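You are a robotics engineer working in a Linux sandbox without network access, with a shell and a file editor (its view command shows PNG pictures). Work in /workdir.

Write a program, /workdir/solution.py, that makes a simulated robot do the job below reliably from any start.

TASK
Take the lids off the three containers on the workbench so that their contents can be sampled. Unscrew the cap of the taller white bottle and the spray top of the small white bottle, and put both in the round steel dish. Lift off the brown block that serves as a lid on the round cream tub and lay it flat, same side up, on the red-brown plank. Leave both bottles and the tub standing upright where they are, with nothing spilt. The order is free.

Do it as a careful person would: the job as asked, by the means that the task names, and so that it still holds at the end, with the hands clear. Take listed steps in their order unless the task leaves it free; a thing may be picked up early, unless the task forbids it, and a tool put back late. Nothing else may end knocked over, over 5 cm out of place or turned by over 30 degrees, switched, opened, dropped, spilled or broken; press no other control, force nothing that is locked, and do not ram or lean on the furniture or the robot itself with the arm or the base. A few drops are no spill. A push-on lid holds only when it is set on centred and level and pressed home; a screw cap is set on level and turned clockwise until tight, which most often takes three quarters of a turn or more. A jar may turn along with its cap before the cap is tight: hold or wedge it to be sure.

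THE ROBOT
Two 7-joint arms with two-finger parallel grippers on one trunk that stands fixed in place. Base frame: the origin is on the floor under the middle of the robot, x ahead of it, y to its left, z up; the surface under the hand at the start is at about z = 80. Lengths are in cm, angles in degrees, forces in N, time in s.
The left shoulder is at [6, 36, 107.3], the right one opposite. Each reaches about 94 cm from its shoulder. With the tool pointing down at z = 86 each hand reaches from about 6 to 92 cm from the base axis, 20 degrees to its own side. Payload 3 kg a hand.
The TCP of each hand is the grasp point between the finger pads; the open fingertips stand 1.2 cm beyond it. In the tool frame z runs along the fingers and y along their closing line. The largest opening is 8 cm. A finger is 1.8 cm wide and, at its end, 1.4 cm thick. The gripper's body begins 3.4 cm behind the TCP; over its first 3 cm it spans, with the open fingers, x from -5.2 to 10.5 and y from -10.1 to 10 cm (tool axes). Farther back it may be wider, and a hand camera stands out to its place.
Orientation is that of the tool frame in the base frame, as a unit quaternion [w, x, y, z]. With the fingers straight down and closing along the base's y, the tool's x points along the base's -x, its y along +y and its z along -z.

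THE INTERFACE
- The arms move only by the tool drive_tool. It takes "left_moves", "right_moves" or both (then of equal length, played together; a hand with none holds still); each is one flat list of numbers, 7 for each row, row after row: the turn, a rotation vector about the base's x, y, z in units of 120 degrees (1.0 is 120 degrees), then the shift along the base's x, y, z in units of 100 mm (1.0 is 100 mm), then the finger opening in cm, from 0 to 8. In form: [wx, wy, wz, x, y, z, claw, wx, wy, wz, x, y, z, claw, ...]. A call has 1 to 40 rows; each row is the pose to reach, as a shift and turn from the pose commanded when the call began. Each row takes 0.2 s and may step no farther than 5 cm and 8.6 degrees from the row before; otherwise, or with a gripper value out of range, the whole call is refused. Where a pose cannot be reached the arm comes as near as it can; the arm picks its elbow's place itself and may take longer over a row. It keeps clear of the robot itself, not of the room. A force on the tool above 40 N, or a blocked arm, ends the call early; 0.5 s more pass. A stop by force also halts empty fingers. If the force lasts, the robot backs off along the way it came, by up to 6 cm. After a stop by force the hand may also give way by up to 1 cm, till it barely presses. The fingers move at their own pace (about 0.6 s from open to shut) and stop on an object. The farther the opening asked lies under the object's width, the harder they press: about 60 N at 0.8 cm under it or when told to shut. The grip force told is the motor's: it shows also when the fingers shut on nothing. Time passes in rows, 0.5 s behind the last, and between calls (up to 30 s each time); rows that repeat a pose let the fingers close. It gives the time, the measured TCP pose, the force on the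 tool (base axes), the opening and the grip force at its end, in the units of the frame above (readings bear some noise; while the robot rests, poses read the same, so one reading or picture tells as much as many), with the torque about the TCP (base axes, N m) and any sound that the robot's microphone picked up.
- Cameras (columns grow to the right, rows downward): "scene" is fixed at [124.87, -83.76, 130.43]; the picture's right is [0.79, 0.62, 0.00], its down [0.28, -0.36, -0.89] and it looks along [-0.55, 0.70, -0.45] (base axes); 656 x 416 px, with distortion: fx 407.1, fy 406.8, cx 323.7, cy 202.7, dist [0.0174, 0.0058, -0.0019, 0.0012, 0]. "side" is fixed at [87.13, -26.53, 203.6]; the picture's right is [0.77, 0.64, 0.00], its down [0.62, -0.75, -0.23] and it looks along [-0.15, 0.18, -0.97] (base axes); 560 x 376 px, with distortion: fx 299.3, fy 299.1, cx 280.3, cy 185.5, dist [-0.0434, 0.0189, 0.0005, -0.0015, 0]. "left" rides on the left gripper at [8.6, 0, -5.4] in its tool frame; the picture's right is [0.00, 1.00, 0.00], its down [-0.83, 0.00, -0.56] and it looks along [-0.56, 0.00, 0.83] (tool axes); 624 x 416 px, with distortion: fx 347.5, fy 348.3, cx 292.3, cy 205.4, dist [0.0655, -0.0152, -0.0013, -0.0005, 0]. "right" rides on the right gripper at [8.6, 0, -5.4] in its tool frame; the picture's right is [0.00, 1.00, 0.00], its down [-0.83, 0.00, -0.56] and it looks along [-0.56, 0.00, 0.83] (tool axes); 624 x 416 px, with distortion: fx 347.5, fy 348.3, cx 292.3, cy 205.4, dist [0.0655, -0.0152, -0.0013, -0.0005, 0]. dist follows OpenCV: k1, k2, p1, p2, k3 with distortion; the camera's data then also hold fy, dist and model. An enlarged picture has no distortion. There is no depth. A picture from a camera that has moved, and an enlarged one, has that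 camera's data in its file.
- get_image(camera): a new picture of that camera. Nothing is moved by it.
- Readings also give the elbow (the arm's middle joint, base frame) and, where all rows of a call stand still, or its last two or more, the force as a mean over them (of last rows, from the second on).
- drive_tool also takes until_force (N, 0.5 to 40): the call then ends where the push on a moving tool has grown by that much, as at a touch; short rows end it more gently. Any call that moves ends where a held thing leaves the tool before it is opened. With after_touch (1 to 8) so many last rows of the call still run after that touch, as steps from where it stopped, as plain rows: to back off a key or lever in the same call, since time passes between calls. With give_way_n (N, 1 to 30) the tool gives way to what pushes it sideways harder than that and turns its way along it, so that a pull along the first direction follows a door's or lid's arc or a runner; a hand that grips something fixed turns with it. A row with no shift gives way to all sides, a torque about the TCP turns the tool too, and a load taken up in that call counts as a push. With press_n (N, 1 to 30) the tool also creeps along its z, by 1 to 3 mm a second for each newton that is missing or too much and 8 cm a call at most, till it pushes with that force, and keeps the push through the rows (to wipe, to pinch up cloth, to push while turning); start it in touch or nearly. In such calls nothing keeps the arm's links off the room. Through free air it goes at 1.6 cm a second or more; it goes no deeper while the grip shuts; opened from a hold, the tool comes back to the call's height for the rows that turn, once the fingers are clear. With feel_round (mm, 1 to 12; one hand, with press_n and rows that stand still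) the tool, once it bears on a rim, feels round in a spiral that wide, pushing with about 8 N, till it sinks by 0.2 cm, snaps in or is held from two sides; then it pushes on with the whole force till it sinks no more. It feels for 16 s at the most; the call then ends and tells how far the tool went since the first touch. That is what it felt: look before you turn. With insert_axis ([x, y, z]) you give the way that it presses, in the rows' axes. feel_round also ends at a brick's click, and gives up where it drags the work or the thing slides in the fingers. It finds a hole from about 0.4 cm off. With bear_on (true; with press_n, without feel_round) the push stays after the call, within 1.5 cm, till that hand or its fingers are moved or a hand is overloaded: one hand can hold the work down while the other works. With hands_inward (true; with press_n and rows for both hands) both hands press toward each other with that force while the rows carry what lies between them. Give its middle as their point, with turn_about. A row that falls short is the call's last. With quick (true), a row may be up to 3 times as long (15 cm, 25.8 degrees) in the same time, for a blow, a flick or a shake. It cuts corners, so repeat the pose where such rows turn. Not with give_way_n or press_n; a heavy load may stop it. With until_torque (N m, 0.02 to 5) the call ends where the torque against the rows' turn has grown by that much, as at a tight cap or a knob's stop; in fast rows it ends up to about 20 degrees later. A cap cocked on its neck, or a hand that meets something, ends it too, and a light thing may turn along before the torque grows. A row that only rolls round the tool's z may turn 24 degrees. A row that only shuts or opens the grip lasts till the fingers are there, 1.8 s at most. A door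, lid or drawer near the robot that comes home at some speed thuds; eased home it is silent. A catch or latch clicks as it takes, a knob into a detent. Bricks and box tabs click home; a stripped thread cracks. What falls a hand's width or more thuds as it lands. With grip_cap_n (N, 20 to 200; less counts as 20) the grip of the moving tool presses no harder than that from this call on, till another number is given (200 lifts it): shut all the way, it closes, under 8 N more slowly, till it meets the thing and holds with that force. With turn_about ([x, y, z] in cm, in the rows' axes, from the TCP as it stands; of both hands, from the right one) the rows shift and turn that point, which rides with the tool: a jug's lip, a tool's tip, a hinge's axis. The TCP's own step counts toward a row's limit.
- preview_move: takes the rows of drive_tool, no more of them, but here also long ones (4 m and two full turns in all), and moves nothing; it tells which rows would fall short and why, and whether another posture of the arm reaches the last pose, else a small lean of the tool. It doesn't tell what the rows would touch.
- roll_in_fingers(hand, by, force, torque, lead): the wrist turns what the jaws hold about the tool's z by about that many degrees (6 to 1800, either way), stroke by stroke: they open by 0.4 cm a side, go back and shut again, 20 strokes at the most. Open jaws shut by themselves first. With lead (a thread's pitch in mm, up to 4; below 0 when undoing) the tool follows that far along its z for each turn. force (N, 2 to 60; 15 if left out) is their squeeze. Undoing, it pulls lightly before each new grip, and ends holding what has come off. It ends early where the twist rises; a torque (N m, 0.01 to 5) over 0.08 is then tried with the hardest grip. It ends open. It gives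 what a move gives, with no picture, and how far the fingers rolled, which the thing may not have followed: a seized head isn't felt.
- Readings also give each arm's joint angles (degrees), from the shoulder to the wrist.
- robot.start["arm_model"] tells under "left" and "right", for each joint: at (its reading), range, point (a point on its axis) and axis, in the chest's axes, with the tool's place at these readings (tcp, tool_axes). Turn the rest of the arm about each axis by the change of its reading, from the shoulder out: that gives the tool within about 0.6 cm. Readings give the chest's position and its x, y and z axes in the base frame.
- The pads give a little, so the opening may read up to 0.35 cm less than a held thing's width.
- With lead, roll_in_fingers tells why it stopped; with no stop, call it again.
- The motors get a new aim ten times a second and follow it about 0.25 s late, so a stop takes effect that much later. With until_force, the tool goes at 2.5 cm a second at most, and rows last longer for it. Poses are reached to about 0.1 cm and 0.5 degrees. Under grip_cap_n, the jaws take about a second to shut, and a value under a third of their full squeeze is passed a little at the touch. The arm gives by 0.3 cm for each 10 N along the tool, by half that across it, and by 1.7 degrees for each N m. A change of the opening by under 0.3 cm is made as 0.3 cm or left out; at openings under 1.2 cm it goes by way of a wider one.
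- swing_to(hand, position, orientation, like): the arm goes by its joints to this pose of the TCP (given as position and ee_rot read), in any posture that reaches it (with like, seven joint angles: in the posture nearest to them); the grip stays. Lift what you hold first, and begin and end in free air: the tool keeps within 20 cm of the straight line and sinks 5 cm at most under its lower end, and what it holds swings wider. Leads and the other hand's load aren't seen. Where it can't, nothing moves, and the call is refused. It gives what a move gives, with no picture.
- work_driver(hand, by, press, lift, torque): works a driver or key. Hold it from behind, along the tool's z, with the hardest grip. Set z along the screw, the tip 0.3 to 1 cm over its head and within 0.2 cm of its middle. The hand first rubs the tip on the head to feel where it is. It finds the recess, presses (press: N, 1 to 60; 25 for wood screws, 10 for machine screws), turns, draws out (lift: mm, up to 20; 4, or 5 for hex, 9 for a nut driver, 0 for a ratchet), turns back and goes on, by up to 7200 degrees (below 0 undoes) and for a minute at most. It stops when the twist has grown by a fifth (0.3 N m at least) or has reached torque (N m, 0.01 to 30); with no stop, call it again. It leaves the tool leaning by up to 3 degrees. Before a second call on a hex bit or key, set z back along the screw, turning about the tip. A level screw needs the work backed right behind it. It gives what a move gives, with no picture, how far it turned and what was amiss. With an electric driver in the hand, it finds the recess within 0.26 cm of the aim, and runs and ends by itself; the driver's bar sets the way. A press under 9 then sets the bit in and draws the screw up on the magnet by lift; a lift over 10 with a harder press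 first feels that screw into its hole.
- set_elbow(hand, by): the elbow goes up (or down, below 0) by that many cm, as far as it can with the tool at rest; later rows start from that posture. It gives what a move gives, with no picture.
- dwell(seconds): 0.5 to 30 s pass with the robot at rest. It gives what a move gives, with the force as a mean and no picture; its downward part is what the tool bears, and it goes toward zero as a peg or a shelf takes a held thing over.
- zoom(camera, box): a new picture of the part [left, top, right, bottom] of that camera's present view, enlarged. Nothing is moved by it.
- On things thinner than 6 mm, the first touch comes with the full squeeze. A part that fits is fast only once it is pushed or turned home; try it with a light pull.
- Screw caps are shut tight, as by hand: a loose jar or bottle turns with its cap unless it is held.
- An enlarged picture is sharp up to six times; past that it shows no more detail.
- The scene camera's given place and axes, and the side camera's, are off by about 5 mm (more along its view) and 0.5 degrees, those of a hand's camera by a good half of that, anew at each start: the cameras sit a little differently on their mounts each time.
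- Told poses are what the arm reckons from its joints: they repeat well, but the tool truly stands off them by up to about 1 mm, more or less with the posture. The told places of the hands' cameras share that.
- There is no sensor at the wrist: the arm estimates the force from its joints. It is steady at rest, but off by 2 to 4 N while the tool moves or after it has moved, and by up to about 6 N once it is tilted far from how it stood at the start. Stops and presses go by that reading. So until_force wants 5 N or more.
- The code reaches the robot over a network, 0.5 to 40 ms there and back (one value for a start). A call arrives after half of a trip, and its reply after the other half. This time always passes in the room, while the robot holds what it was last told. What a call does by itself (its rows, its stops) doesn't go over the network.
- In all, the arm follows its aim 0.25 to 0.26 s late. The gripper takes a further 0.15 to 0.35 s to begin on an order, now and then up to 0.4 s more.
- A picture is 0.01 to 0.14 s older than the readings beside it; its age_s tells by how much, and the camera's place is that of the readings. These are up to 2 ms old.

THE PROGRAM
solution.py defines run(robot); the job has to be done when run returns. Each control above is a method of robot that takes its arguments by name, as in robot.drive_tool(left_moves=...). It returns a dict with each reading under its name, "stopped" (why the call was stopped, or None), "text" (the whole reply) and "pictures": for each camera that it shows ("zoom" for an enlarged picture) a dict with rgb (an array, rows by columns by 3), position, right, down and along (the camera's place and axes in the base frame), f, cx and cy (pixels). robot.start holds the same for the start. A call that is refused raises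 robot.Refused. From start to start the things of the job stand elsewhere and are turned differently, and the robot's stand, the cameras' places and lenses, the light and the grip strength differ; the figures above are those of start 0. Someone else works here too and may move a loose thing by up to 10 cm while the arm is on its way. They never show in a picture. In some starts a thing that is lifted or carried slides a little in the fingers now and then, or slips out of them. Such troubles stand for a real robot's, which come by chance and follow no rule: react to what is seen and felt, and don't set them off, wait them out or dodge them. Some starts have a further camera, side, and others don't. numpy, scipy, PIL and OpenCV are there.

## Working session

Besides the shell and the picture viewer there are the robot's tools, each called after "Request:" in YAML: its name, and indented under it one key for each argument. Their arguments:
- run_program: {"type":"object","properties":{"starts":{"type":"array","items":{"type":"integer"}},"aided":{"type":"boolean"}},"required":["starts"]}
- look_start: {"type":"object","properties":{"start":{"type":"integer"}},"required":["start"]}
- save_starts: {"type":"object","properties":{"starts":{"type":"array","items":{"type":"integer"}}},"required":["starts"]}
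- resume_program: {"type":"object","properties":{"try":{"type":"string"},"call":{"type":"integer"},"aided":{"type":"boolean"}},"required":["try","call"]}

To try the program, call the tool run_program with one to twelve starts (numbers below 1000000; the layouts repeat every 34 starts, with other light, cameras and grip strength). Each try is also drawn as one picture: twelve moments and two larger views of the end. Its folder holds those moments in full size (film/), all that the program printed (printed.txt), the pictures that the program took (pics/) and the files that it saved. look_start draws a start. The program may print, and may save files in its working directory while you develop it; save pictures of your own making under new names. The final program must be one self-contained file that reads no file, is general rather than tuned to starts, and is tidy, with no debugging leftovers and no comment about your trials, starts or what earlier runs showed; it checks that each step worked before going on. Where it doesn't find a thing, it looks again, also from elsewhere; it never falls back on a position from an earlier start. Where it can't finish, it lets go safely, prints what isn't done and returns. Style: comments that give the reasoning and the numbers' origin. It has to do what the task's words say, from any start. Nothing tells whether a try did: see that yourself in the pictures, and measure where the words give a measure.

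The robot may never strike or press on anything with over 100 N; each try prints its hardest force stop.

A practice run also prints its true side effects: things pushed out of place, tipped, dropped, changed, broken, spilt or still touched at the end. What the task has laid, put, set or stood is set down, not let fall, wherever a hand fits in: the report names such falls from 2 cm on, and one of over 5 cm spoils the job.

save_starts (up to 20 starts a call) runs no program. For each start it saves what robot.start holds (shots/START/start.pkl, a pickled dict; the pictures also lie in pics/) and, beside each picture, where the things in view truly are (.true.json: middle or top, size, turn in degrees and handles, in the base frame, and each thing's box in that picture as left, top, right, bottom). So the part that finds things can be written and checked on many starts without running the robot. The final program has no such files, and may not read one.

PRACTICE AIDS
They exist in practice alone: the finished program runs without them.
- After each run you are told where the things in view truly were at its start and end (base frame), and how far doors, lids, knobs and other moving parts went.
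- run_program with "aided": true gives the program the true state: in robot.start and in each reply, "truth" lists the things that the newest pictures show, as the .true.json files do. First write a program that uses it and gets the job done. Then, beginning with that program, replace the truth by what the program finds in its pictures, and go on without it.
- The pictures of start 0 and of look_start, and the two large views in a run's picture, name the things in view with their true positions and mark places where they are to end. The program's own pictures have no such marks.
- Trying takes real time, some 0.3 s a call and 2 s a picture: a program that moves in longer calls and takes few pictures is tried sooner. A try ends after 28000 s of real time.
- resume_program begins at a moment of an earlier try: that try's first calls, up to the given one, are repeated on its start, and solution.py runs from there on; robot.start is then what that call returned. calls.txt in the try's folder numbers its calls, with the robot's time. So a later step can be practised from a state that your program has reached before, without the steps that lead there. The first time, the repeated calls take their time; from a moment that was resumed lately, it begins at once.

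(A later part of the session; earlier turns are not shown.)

```bash
cd /workdir; ls; ls dev src; cat dev/build.sh; wc -l src/*
```

```text
__pycache__
dev
pics
runs
shots
solution.py
src
src_old
start0
dev:
base.py
build.sh
build_aided.sh
data.py
ed.py
f1.py
grid.py
hs.py
inj_drop.py
kin.py
lib0.py
logger.py
m_left.png
m_scene.png
m_side.png
mont.py
o0.txt
o1.txt
stub_eyes.py
sum.py
t1.py
t2.py
t3.py
tab.py
v.png
v1.py
v10.py
v2.py
v3.py
v4.py
v5.py
v6.py
v7.py
v8.py
v9.py
vis.py

src:
1_head.py
2_kin.py
3_vision.py
3b_eyes.py
4_plan.py
5_motion.py
6_task.py
cd /workdir
# dev build (with logger) by default; "final" strips it
if [ "$1" = final ]; then cat src/1_head.py src/2_kin.py src/3_vision.py src/4_plan.py src/3b_eyes.py src/5_motion.py src/6_task.py | grep -v '#dev$' > solution.py
else cat src/1_head.py src/2_kin.py src/3_vision.py src/4_plan.py src/3b_eyes.py src/5_motion.py src/6_task.py dev/logger.py $1 > solution.py; fi
python -m pyflakes solution.py 2>/dev/null || python -m py_compile solution.py
   91 src/1_head.py
  186 src/2_kin.py
  281 src/3_vision.py
  226 src/3b_eyes.py
  243 src/4_plan.py
  145 src/5_motion.py
  383 src/6_task.py
 1555 total
```

```bash
cd /workdir; cat src/1_head.py src/2_kin.py src/3_vision.py
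```

```text
"""Open two bottles and a tub on a workbench with a two-armed robot.

The right hand lays the block on the plank.  Then, for each bottle, it holds the body from the side
while the left hand unscrews the top and sets it in the dish.  A bottle that the two hands cannot
work on where it stands is carried, just clear of the bench, to the nearest spot where they can, and
is put back afterwards.  Things are found by fitting their outlines to the hand cameras' pictures,
and are looked at again before each approach and after each step.

Lengths are in cm, angles in degrees, forces in N.  The sizes of the things and of the hand's parts
were measured in enlarged pictures, unless a comment names another source.
"""
import collections
import itertools
from dataclasses import dataclass

import cv2
import numpy as np
from scipy.optimize import least_squares
from scipy.spatial.transform import Rotation

BENCH = 80.0                    # height of the bench top, as given with the task
UP = np.array([0.0, 0.0, 1.0])


@dataclass(frozen=True)
class Bottle:
    lid: str            # name of its screw top
    radius: float       # of the body
    lid_radius: float
    grip_z: float       # TCP height over the bench at which the pads cover the top's ribbed band
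    lean: float         # how far the turning hand leans away from the holding hand's camera


# The fingertips stand 1.2 beyond the TCP: at these heights they stay above the tall bottle's neck
# ring (13.1) and the small one's shoulder.  The holding hand's camera reaches 16.7 over the bench,
# higher than the small bottle; a lean of 22 degrees keeps the hands 1.2 apart there.
BOTTLES = {"tall bottle": Bottle("cap", 2.45, 1.4, 14.55, 0.0),
           "spray bottle": Bottle("spray top", 1.9, 1.2, 10.05, 22.0)}
BLOCK = np.array([11.0, 6.2, 3.0])
PLANK = np.array([38.0, 9.5, 1.8])
TUB_HEIGHT = 8.5
DISH_FLOOR = 0.4    # its height over the bench, felt by setting things down
TOPS = [bottle.lid for bottle in BOTTLES.values()]

# For clearance, round things are stacks of upright posts: (radius, height of the top).
POSTS = {"tall bottle": [(2.5, 11.8), (1.5, 15.1)], "spray bottle": [(1.95, 8.8), (1.25, 12.4)],
         "tub": [(3.85, TUB_HEIGHT)], "dish": [(7.1, 3.8)], "cap": [(1.7, 2.8)], "spray top": [(2.1, 3.3)]}


class Trouble(Exception):
    """A step did not work out; the caller tidies up, looks again and may retry."""


def unit(v):
    return v / np.linalg.norm(v, axis=-1, keepdims=True)


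def turn(axis, degrees):
    return Rotation.from_euler(axis, degrees, degrees=True).as_matrix()


def direction(heading):
    return turn("z", heading)[:, 0]


def bearing(v):
    return float(np.degrees(np.arctan2(v[1], v[0])))


def at_height(xy, height):
    return np.array([xy[0], xy[1], BENCH + height])


def distance(a, b):
    return float(np.hypot(a[0] - b[0], a[1] - b[1]))


def offset_from(origin, place):
    """A place's offset along and across the heading of the place origin."""
    return (np.r_[place[:2] - origin[:2], 0.0] @ turn("z", origin[2]))[:2]


def pointing_down(heading, lean=0.0):
    """Tool axes with the fingers down and the camera looking along heading.  A positive lean tips
    the wrist that way, about the closing line, so that the pads stay upright."""
    return turn("z", heading) @ turn("y", lean) @ np.diag([-1.0, 1.0, -1.0])


def pointing_level(heading):
    """Tool axes with the fingers level along heading and the camera on top."""
    return turn("z", heading) @ np.array([[0.0, 0.0, 1.0], [0.0, -1.0, 0.0], [1.0, 0.0, 0.0]])


# ---------------------------------------------------------------- the robot's shape and kinematics

def box_surface(low, high, step):
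    lines = [np.linspace(a, b, int(np.ceil((b - a) / step)) + 1) for a, b in zip(low, high)]
    grid = np.stack(np.meshgrid(*lines), -1).reshape(-1, 3)
    return grid[(np.isclose(grid, low) | np.isclose(grid, high)).any(1)]


def hand_balls():
    """The hand as balls (x, y, z, radius) in the tool frame; flat faces are balls of no radius."""
    body = box_surface((-2.0, -10.1, -11.0), (2.0, 10.1, -3.4), 2.1)
    back_box = box_surface((-5.2, -1.7, -8.3), (-2.9, 1.7, -4.6), 2.1)
    faces = np.vstack([body, back_box])
    camera = [(9.2, 0, -6.8, 1.9), (6.3, 0, -8.2, 0.7), (4.0, 0, -9.1, 0.7)]
    fingers = [(0, side * y, z, 1.2) for side in (-1, 1) for y, z in ((4.7, 0.0), (5.6, -2.2))]
    flange = [(0, 0, -back, 4.5) for back in (14.5, 17.5, 20.5, 23.0, 25.0)]
    grip_handle = [(x, side * 6.5, -13.1, 2.3) for side in (-1, 1) for x in (-1.3, 1.3)]
    return np.vstack([np.c_[faces, np.zeros(len(faces))], camera, fingers, flange, grip_handle])


HAND = hand_balls()


def finger_balls(opening):
    """The two fingers at that opening, with 0.3 to spare."""
    return np.array([(0, side * (opening / 2 + out), z, radius) for side in (-1, 1)
                     for out, z, radius in ((0.7, 0.5, 1.5), (0.8, -0.6, 1.5), (1.5, -2.0, 1.7), (1.9, -3.2, 1.8))])


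def post_clearance(centres, radii, posts):
    """Least gap between balls (..., n, 3) and upright posts (rows of x, y, radius, top z)."""
    out = np.linalg.norm(centres[..., None, :2] - posts[:, :2], axis=-1) - posts[:, 2]
    over = centres[..., None, 2] - posts[:, 3]
    gap = np.hypot(np.maximum(out, 0), np.maximum(over, 0)) + np.minimum(np.maximum(out, over), 0)
    return (gap.min(-1, initial=99.0) - radii).min(-1)


def placed(balls, pose):
    return pose[0] + balls[:, :3] @ pose[1].T


def hand_clearance(poses, posts, balls=HAND):
    """Least gap between the hand alone and the posts, for each pose (position, axes)."""
    return post_clearance(np.array([placed(balls, pose) for pose in poses]), balls[:, 3], posts)


def between(start, end, step, step_degrees):
    """Poses along the straight way from start to end, without the first."""
    shift = end[0] - start[0]
    swing = Rotation.from_matrix(end[1] @ start[1].T).as_rotvec()
    n = int(np.ceil(max(1.0, np.linalg.norm(shift) / step, np.degrees(np.linalg.norm(swing)) / step_degrees)))
    return [(start[0] + shift * t, Rotation.from_rotvec(swing * t).as_matrix() @ start[1])
            for t in np.arange(1, n + 1) / n]


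def along(poses, step=4.0, step_degrees=15.0):
    """The way through the poses, filled in."""
    return poses[:1] + [pose for a, b in zip(poses, poses[1:]) for pose in between(a, b, step, step_degrees)]


class Kinematics:
    """One arm, from the joint axes in robot.start.  Methods take many sets of joint angles at once."""

    # Kept from each joint's ends.  The elbow is at full stretch at 27 degrees, where the arm
    # cannot follow a line any more, so it keeps 30 from its lower end at 6.
    KEEP = np.array([[8, 8, 8, 30, 8, 8, 8], [8] * 7]).T * [1, -1]

    def __init__(self, start, side):
        model = start["arm_model"][side]
        chest, chest_axes = np.array(start["chest position"]), np.array(start["chest axes"])
        self.at = np.array(model["at"])
        self.limits = np.array(model["range"]) + self.KEEP
        self.point = np.array(model["point"]) @ chest_axes + chest
        self.axis = unit(np.array(model["axis"]) @ chest_axes)
        self.tcp = np.array(model["tcp"]) @ chest_axes + chest
        self.tool = Rotation.from_matrix((np.array(model["tool_axes"]) @ chest_axes).T).as_matrix()
        self.shoulder = self.point[0]

        # Balls round the links: (joints that carry it, centre, radius).  The forearm's slim end
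        # runs 8 to one side of its axis; the last joint's motor lies 10.7 behind the flange.
        p, a = self.point, self.axis
        forearm = a[4] * np.sign(a[4] @ (p[4] - p[3]))
        balls = [(2, p[1] + (p[2] - p[1]) * t, 6.5) for t in (0.0, 0.25, 0.5, 0.75)]
        balls += [(3, p[3] + d * a[3], 6.0) for d in (-5.5, 0.0, 5.5)]
        balls += [(4, p[4] - d * forearm, 5.8) for d in (35, 30, 25, 20)]
        balls += [(5, p[4] - d * forearm + 8 * a[5], 4.0) for d in (16, 11, 6)]
        balls += [(5, p[4] + d * a[5], 5.3) for d in (0, 4, 8)]
        balls += [(6, (p[4] + p[6] - 10.7 * self.tool[:, 2]) / 2, 4.8)]
        balls += [(7, self.tcp + self.tool @ ball[:3], ball[3]) for ball in HAND]
        self.link, self.centre, self.radius = (np.array(column) for column in zip(*balls))

    def frames(self, q):
        """Rotation and shift of each link from where it stood in the model."""
        angles = np.radians(np.atleast_2d(q) - self.at)
        rotations, shifts = [np.broadcast_to(np.eye(3), (len(angles), 3, 3))], [np.zeros((len(angles), 3))]
        for angle, axis, point in zip(angles.T[..., None, None], self.axis, self.point):
            cross = np.cross(np.eye(3), axis)
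            joint = np.eye(3) + np.sin(angle) * cross + (1 - np.cos(angle)) * (cross @ cross)
            shifts.append(shifts[-1] + np.einsum("nij,nj->ni", rotations[-1], point - joint @ point))
            rotations.append(rotations[-1] @ joint)
        return np.stack(rotations, 1), np.stack(shifts, 1)

    def balls(self, q):
        rotations, shifts = self.frames(q)
        return np.einsum("nkij,kj->nki", rotations[:, self.link], self.centre) + shifts[:, self.link]

    def pose(self, q):
        rotations, shifts = self.frames(q)
        return rotations[0, 7] @ self.tcp + shifts[0, 7], rotations[0, 7] @ self.tool

    def solve(self, pose, q, steps=30):
        """Damped least squares from each first guess in q; gives the angles and which arrived."""
        q = np.array(np.atleast_2d(q), float)
        lever = 30.0                            # cm that weigh as much as a radian
        for _ in range(steps):
            rotations, shifts = self.frames(q)
            tcp = rotations[:, 7] @ self.tcp + shifts[:, 7]
            twist = Rotation.from_matrix(pose[1] @ (rotations[:, 7] @ self.tool).transpose(0, 2, 1))
            error = np.c_[(pose[0] - tcp) / lever, twist.as_rotvec()]
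            arrived = np.linalg.norm(error, axis=1) < 3e-3
            if arrived.all():
                break
            axes = np.einsum("nkij,kj->nki", rotations[:, :7], self.axis)
            points = np.einsum("nkij,kj->nki", rotations[:, :7], self.point) + shifts[:, :7]
            jacobian = np.concatenate([np.cross(axes, tcp[:, None] - points) / lever, axes], 2)
            damped = jacobian.transpose(0, 2, 1) @ jacobian + 2e-3 * np.eye(6)
            step = (jacobian @ np.linalg.solve(damped, error[..., None]))[..., 0]
            step /= np.maximum(1, np.abs(step).max(1, keepdims=True) / 0.4)
            q = np.clip(q + np.degrees(step), *self.limits.T)
        return q, arrived

    def guesses(self, pose):
        """First guesses with the elbow up: turned toward the pose or swung out to either side."""
        toward = bearing(pose[0] - self.shoulder) * self.axis[0, 2]
        if pose[1][2, 2] < -0.5:                # fingers down: wrist straight, hand at any roll
            return np.array([[toward + out, 20, -out, 100, 0, 60, roll]
                             for out in (0, -25, 25) for roll in (-160, -45, 70)])
        return np.array([[toward + out, 55, -out, 90, twist, 55, 0]
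                         for out in (-40, -15, 10, 35) for twist in (-120, 120)])

    def follow(self, poses, q=None):
        """Joint paths (path, pose, joint) through all the poses, one for each guess that gets through."""
        q, arrived = self.solve(poses[0], self.guesses(poses[0]) if q is None else q)
        paths = q[arrived, None]
        for pose in poses[1:]:
            if len(paths):
                q, arrived = self.solve(pose, paths[:, -1], steps=12)
                smooth = np.abs(q - paths[:, -1]).max(1) < 35
                paths = np.concatenate([paths, q[:, None]], 1)[arrived & smooth]
        return paths

    def slack(self, path):
        """How many degrees the joints keep in hand along a path."""
        return float(np.minimum(path - self.limits[:, 0], self.limits[:, 1] - path).min())

    def room(self, path, posts, other=None):
        """Least gap, along a joint path, to the posts, of the links to the bench, and to the other
        arm (its balls' centres and radii).  Links must keep 2 more from the other arm than from
        things, as the robot picks its elbow itself; the gap between the hands is fixed by design."""
        centres = self.balls(path)
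        links = self.link < 7
        gaps = [post_clearance(centres, self.radius, posts).min(),
                (centres[:, links, 2] - self.radius[links]).min() - BENCH]
        if other is not None:
            big = other[1] > 3
            apart = np.linalg.norm(centres[:, :, None] - other[0][big], axis=-1) - other[1][big]
            gaps.append((apart.min(-1) - self.radius).min() - 2)
            big = self.radius > 3
            apart = np.linalg.norm(centres[:, big, None] - other[0], axis=-1) - other[1]
            gaps.append((apart.min(-1) - self.radius[big]).min() - 2)
        return float(min(gaps))

    def best_path(self, poses, posts, other=None, q=None):
        """The roomiest joint path through the poses as (merit, path); None if none keeps MARGIN."""
        best = None
        for path in self.follow(poses, q):
            room = self.room(path, posts, other)
            merit = min(room, 3.0) + min(self.slack(path), 20.0) / 10 - np.abs(path[:, 2]).mean() / 200
            if room >= MARGIN and (best is None or merit > best[0]):
                best = merit, path
        return best


MARGIN = 1.0        # least planned gap: things are located to about 0.3, the arm model is good to 0.6


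# ---------------------------------------------------------------- pictures

def lathe(*profile):
    """Points on a round, convex part, from its (radius, height) pairs."""
    angles = np.linspace(0, 2 * np.pi, 48, endpoint=False)
    return np.vstack([np.c_[r * np.cos(angles), r * np.sin(angles), np.full(len(angles), z)] for r, z in profile])


def cuboid(size):
    return box_surface(size * [-0.5, -0.5, 0], size * [0.5, 0.5, 1], 2.5)


def lying(parts, radius, length):
    """The parts on their side, with the axis along x."""
    return [part @ turn("y", 90).T + [-length / 2, 0, radius] for part in parts]


@dataclass(frozen=True, eq=False)
class Shape:
    parts: list         # convex parts as points, from the middle of the foot
    colour: str         # the map of a View in which it stands out
    slack: float        # how far off its outline may be at the first, coarse search
    headings: tuple = (0,)


TALL_BODY = [lathe((2.25, 0), (2.45, 0.25), (2.45, 10.4), (1.15, 12.7)), lathe((1.35, 12.95), (1.35, 13.15))]
SPRAY_BODY = [lathe((1.8, 0), (1.9, 0.15), (1.9, 7.7), (0.95, 8.9))]
CAP = [lathe((1.4, 0), (1.4, 1.5), (1.3, 1.6))]
SPRAY_TOP = [lathe((1.2, 0), (1.2, 1.25), (1.05, 1.4)), lathe((0.78, 1.8), (0.78, 3.0), (0.65, 3.15))]
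SHAPES = {
    "tall bottle": [Shape(TALL_BODY + [part + 13.5 * UP for part in CAP], "pale", 0.6)],
    "spray bottle": [Shape(SPRAY_BODY + [part + 9.1 * UP for part in SPRAY_TOP], "pale", 0.5)],
    "open tall bottle": [Shape(TALL_BODY + [lathe((1.15, 13.15), (1.15, 14.8))], "pale", 0.6)],
    "open spray bottle": [Shape(SPRAY_BODY + [lathe((0.95, 8.9), (0.95, 10.2))], "pale", 0.5)],
    "tub": [Shape([lathe((3.35, 0), (3.82, TUB_HEIGHT))], "pale", 0.8)],
    "dish": [Shape([lathe((4.2, 0), (7.0, 3.8))], "pale", 1.0)],
    "plank": [Shape([cuboid(PLANK)], "red", 1.8, tuple(range(0, 180, 10)))],
    "block": [Shape([cuboid(BLOCK)], "cork", 0.9, tuple(range(0, 180, 15)))],
    "cap": [Shape(CAP, "pale", 0.4), Shape(lying(CAP, 1.4, 1.6), "pale", 0.4, tuple(range(0, 180, 30)))],
    "spray top": [Shape(SPRAY_TOP, "pale", 0.4), Shape(lying(SPRAY_TOP, 1.2, 3.2), "pale", 0.4, tuple(range(0, 360, 30)))],
}

# What a top in the dish may cover, where its place is known from the hand that set it down.  The
# spray top is held at a slant, and shifts by up to 1 as it rights itself.
COVERS = {"cap": Shape([lathe((1.9, 0), (1.9, 2.0))], "pale", 0.4), "spray top": Shape([lathe((2.3, 0), (2.3, 3.3))], "pale", 0.4)}


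def sample(image, pixels):
    """The image's values at the pixels (..., 2); NaN outside it."""
    flat = np.clip(pixels, -9, 9999).astype(np.float32).reshape(len(pixels), -1, 2)
    return cv2.remap(image, flat, None, cv2.INTER_LINEAR, borderValue=np.nan).reshape(pixels.shape[:-1])


class View:
    """A hand camera's picture, rid of distortion, as maps that are 0 on the bench and near 1 on the
    things.  They come from logarithms of colour ratios less the bench's own, so that brightness,
    shadows and the camera's colour cast drop out."""

    def __init__(self, picture, mount, robot_balls):
        self.told = np.array(picture["position"]), np.column_stack([picture[k] for k in ("right", "down", "along")])
        self.mount = mount          # the camera's shift and turn from its told place; shared by its views
        self.f = np.array([picture["f"], picture.get("fy", picture["f"])])
        self.centre = np.array([picture["cx"], picture["cy"]])
        matrix = np.array([[self.f[0], 0, self.centre[0]], [0, self.f[1], self.centre[1]], [0, 0, 1]])
        rgb = picture["rgb"].astype(np.float32)
        source = cv2.initUndistortRectifyMap(matrix, np.array(picture.get("dist", np.zeros(5)), float), None, matrix,
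                                             rgb.shape[1::-1], cv2.CV_32FC1)
        rgb = cv2.remap(rgb, *source, cv2.INTER_LINEAR, borderMode=cv2.BORDER_REPLICATE)
        self.hidden = np.uint8(cv2.remap(np.ones(rgb.shape[:2], np.float32), *source, cv2.INTER_LINEAR) < 1)
        self.settle()
        for ball in robot_balls:
            self.hide_ball(ball[:3], ball[3])

        red, green, blue = np.moveaxis(np.log(cv2.GaussianBlur(rgb, (0, 0), 0.6) + 8), 2, 0)
        orange, yellow = red - blue, green - (red + blue) / 2
        # The bench is the commonest orange thing in view; the plank, as orange, is 0.2 less yellow.
        bench = (self.hidden == 0) & (orange > 0.7 * np.percentile(orange[self.hidden == 0], 85))
        bench &= yellow > np.percentile(yellow[bench], 80) - 0.08
        orange, yellow = orange - np.median(orange[bench]), yellow - np.median(yellow[bench])
        sharp = np.abs(green - cv2.GaussianBlur(green, (0, 0), 2.0))
        speckle = cv2.GaussianBlur(cv2.medianBlur(sharp, 5), (0, 0), 1.0)
        cork = np.clip(cv2.GaussianBlur(yellow, (0, 0), 1.0) / 0.05, -0.5, 1) + np.clip(speckle / 0.03, 0, 1)
        self.maps = {"pale": np.clip(-orange / 0.55, -0.1, 1), "red": np.clip(-yellow / 0.15, 0, 1),
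                     "cork": cork / 2, "grey": green, "sharp": sharp}

    def settle(self):
        """Take up the mount's present estimate."""
        self.position = self.told[0] + self.told[1] @ self.mount[:3]
        self.axes = self.told[1] @ Rotation.from_rotvec(self.mount[3:], degrees=True).as_matrix()

    def depth(self, points):
        return (points - self.position) @ self.axes[:, 2]

    def project(self, points):
        local = (points - self.position) @ self.axes
        return local[..., :2] / np.maximum(local[..., 2:], 0.01) * self.f + self.centre

    def on_bench(self, pixels):
        rays = np.c_[(pixels - self.centre) / self.f, np.ones(len(pixels))] @ self.axes.T
        return self.position[:2] + rays[:, :2] * (BENCH - self.position[2]) / rays[:, 2:]

    def hide_ball(self, centre, radius):
        points = centre + radius * BALL
        points = points[self.depth(points) > 1.0]
        if len(points) > 2:
            cv2.fillConvexPoly(self.hidden, cv2.convexHull(np.int32(self.project(points))), 1)

    def hulls(self, shape, place):
        """Each part's silhouette as (corners in the room, corners in the picture)."""
        hulls = []
        for part in shape.parts:
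            points = part @ turn("z", place[2]).T + at_height(place, place[3])
            points = points[self.depth(points) > 2.0]
            if len(points) > 2:
                pixels = self.project(points).astype(np.float32)
                order = cv2.convexHull(pixels, returnPoints=False)[:, 0]
                hulls.append((points[order], pixels[order]))
        return hulls

    def outline(self, shape, place, count):
        """About count points in the room that lie on a thing's silhouette, and its outward normals
        in the picture there."""
        hulls = self.hulls(shape, place)
        points, normals = [np.zeros((0, 3))], [np.zeros((0, 2))]
        sides = [np.linalg.norm(np.roll(corners, -1, 0) - corners, axis=1) for corners, _ in hulls]
        for i, (corners, pixels) in enumerate(hulls):
            ends = np.cumsum(sides[i])
            at = np.arange(0, ends[-1] - 1e-6, sides[0].sum() / count)
            k = np.searchsorted(ends, at, side="right")
            edge, flat = (np.roll(corners, -1, 0) - corners)[k], (np.roll(pixels, -1, 0) - pixels)[k]
            found = corners[k] + edge * (1 - (ends[k] - at) / sides[i][k])[:, None]
            free = [all(cv2.pointPolygonTest(other, pixel, True) < -1 for j, (_, other) in enumerate(hulls) if j != i)
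                    for pixel in self.project(found).tolist()]
            points.append(found[free])
            normals.append(unit(flat[free][:, ::-1] * [1, -1]))
        return np.vstack(points), np.vstack(normals)

    def masked(self, colour, others=()):
        """A map with NaN where the robot or one of the other things (shape, place) is."""
        hidden = np.zeros_like(self.hidden)
        for shape, place in others:
            for _, pixels in self.hulls(shape, place):
                cv2.fillConvexPoly(hidden, np.int32(np.round(pixels)), 1)
        hidden = cv2.dilate(hidden, np.ones((3, 3), np.uint8)) | self.hidden
        return np.where(hidden, np.float32(np.nan), self.maps[colour])


BALL = unit(box_surface((-1, -1, -1), (1, 1, 1), 0.7))


def calibrate(views, mounts):
    """Find how the hand cameras really sit, from marks on the bench that several pictures show.
    The pictures are laid flat on the bench; a patch must then fall on the same spot in each."""
    cell, half, reach = 0.125, 20, 12           # patches 5 wide, sought within 1.5
    grid = np.stack(np.meshgrid(np.arange(40, 105, cell), np.arange(-70, 85, cell), BENCH, indexing="ij"), -1)[:, :, 0]
    flats = []
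    for view in views:
        texture = view.maps["grey"] - cv2.GaussianBlur(view.maps["grey"], (0, 0), 5)
        bare = (view.hidden == 0) & (view.maps["pale"] < 0.3) & (cv2.blur(view.maps["red"], (15, 15)) < 0.5)
        bare = cv2.erode(np.uint8(bare), np.ones((7, 7), np.uint8))
        flat = sample(np.where(bare, texture, np.float32(np.nan)), view.project(grid))
        flat[view.depth(grid) > 70] = np.nan
        flats.append(flat)
    matches = []
    for a, b in itertools.combinations(range(len(views)), 2):
        pairs = []
        for i, j in itertools.product(*(range(half + reach, size - half - reach, 30) for size in grid.shape[:2])):
            patch = flats[a][i - half:i + half + 1, j - half:j + half + 1]
            field = flats[b][i - half - reach:i + half + reach + 1, j - half - reach:j + half + reach + 1]
            if np.isfinite(patch).all() and np.isfinite(field).all():
                score = cv2.matchTemplate(field, patch, cv2.TM_CCOEFF_NORMED)
                _, best, _, (v, u) = cv2.minMaxLoc(score)
                if best > 0.55 and 0 < min(u, v) and max(u, v) < 2 * reach:
                    off = [u + vertex(*score[u - 1:u + 2, v]) - reach, v + vertex(*score[u, v - 1:v + 2]) - reach, 0]
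                    pairs.append([views[a].project(grid[i, j]), views[b].project(grid[i, j] + cell * np.array(off))])
        if pairs:
            matches.append((views[a], views[b], np.array(pairs)))

    def misfit(values):
        mounts[:] = values.reshape(mounts.shape)
        for view in views:
            view.settle()
        # Marks are found to about 0.1; the task gives the mounts' spread as 0.3 and 0.3 degrees.
        gaps = [(a.on_bench(pairs[:, 0]) - b.on_bench(pairs[:, 1])).ravel() / 0.1 for a, b, pairs in matches]
        return np.concatenate([*gaps, values / 0.3])

    misfit(least_squares(misfit, np.zeros(mounts.size), loss="soft_l1").x)
    return matches  #dev


def vertex(before, peak, after):
    """Where the parabola through three values one step apart has its top, from the middle one."""
    return np.clip((after - before) / np.maximum(2 * (2 * peak - before - after), 1e-9), -0.5, 0.5)


@dataclass
class Fit:
    shape: Shape
    place: np.ndarray
    support: float      # share of the visible outline along which the pictures show an edge
    seen: float         # how much of the outline is visible, summed over the pictures
    blank: float = 0.0  # share of the visible outline that has the thing's colour on both sides


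def fit_outline(scenes, shape, place, reach):
    """Move a thing's outline onto the edges in the scenes (view, map), from up to reach away."""
    start, place = place, np.array(place, float)
    for spread in (reach, reach / 2, reach / 4, 0.25, 0.25):
        slopes, offsets, strong, blank, tolerances, seen = [], [], [], [], [], 0.0
        for view, image in scenes:
            points, normals = view.outline(shape, place, 160)
            pixels = view.project(points)
            visible = np.isfinite(sample(image, pixels)) if len(points) else []
            if np.sum(visible) < 8:
                continue
            share = 1 / len(points)
            points, normals, pixels = points[visible], normals[visible], pixels[visible]
            scale = view.f[0] / np.median(view.depth(points))           # pixels a cm
            gap = int(np.clip(0.1 * scale, 1, 3)) + 1 + (shape.colour == "cork")
            span = int(max(3, spread * scale))
            steps = np.arange(-span - gap - 1, span + gap + 2)
            profile = sample(image, pixels[:, None] + steps[:, None] * normals[:, None])
            drop = profile[:, :-2 * gap] - profile[:, 2 * gap:]
            clear = np.isfinite(drop[:, span + 1])
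            drop = np.nan_to_num(drop)
            steps = steps[gap:-gap]
            k = 1 + np.argmax((drop * np.exp(-0.5 * (steps / span) ** 2))[:, 1:-1], axis=1)
            rows = np.arange(len(k))
            offset = steps[k] + vertex(drop[rows, k - 1], drop[rows, k], drop[rows, k + 1])
            # How far each point's pixel goes along its normal for a cm in x or y, or a degree.
            swirl = np.radians(np.cross(UP, points - at_height(place, 0))) * (len(shape.headings) > 1)
            slope = [((view.project(points + 0.01 * move) - pixels) * normals).sum(1) / 0.01
                     for move in ([1, 0, 0] * np.ones(3), [0, 1, 0] * np.ones(3), swirl)]
            slopes.append(np.column_stack(slope)[clear])
            offsets.append(offset[clear])
            strong.append(drop[rows, k][clear] > 0.12)
            blank.append(~(profile[clear] < 0.5).any(1))
            tolerances.append(np.full(clear.sum(), max(1.3, 0.22 * shape.slack * scale) + (shape.colour == "cork")))
            seen += share * clear.sum()
        if not seen:
            return Fit(shape, place, 0.0, 0.0)
        slopes, offsets, strong, blank, tolerances = map(np.concatenate, (slopes, offsets, strong, blank, tolerances))
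        # Robust least squares; a weak pull toward the start settles what the pictures leave open.
        step, stay = np.zeros(3), np.diag([4.0, 4.0, 0.1])
        for loosen in (4, 2, 1, 1):
            weights = strong / tolerances ** 2 / (1 + ((offsets - slopes @ step) / (loosen * tolerances)) ** 2) ** 2
            step = np.linalg.solve(slopes.T * weights @ slopes + stay, slopes.T * weights @ offsets + stay @ (start - place)[:3])
        place[:3] += step
    matched = strong & (np.abs(offsets - slopes @ step) < tolerances)
    return Fit(shape, place, float(matched.mean()), seen, float(np.mean(blank & ~matched)))


def search(scenes, shape, low, high, foot):
    """The likeliest places for a thing between the corners low and high, best first: those where its
    colour fills the outline and stops there.  The outline hardly changes over a tile of 10 by 10."""
    cell = min(1.0, shape.slack * 1.25)
    spots = np.stack(np.meshgrid(*(np.arange(a, b + cell, cell) for a, b in zip(low, high))), -1).reshape(-1, 2)
    middles = np.c_[spots, np.full(len(spots), BENCH + foot + shape.parts[0][:, 2].mean())]
    tiles = np.unique((spots - low) // 10, axis=0, return_inverse=True)[1].ravel()
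    scores = np.zeros((len(spots), len(shape.headings)))
    for view, image in scenes:
        inner = sample(image, view.project(middles))
        hopeful = ~(inner < 0.2) & (np.abs(view.project(middles) / view.centre - 1).max(1) < 1.3)
        for tile in np.unique(tiles[hopeful]):
            chosen = np.flatnonzero(hopeful & (tiles == tile))
            anchor = spots[chosen].mean(0)
            for k, heading in enumerate(shape.headings):
                points, normals = view.outline(shape, [*anchor, heading, foot], 40)
                if len(points):
                    pixels = view.project(points + np.c_[spots[chosen] - anchor, np.zeros(len(chosen))][:, None])
                    across = normals * (shape.slack * view.f[0] / view.depth(points))[:, None]
                    drop = sample(image, pixels - across) - sample(image, pixels + across)
                    scores[chosen, k] += np.nansum(np.clip(drop, -0.35, 0.35), axis=1) / len(points)
    places = []
    while len(places) < 4 and scores.max() > 0.08:
        i, k = np.unravel_index(np.argmax(scores), scores.shape)
        places.append(np.array([*spots[i], shape.headings[k], foot]))
        scores[np.linalg.norm(spots - spots[i], axis=1) < 3 * shape.slack] = 0
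    return places
```

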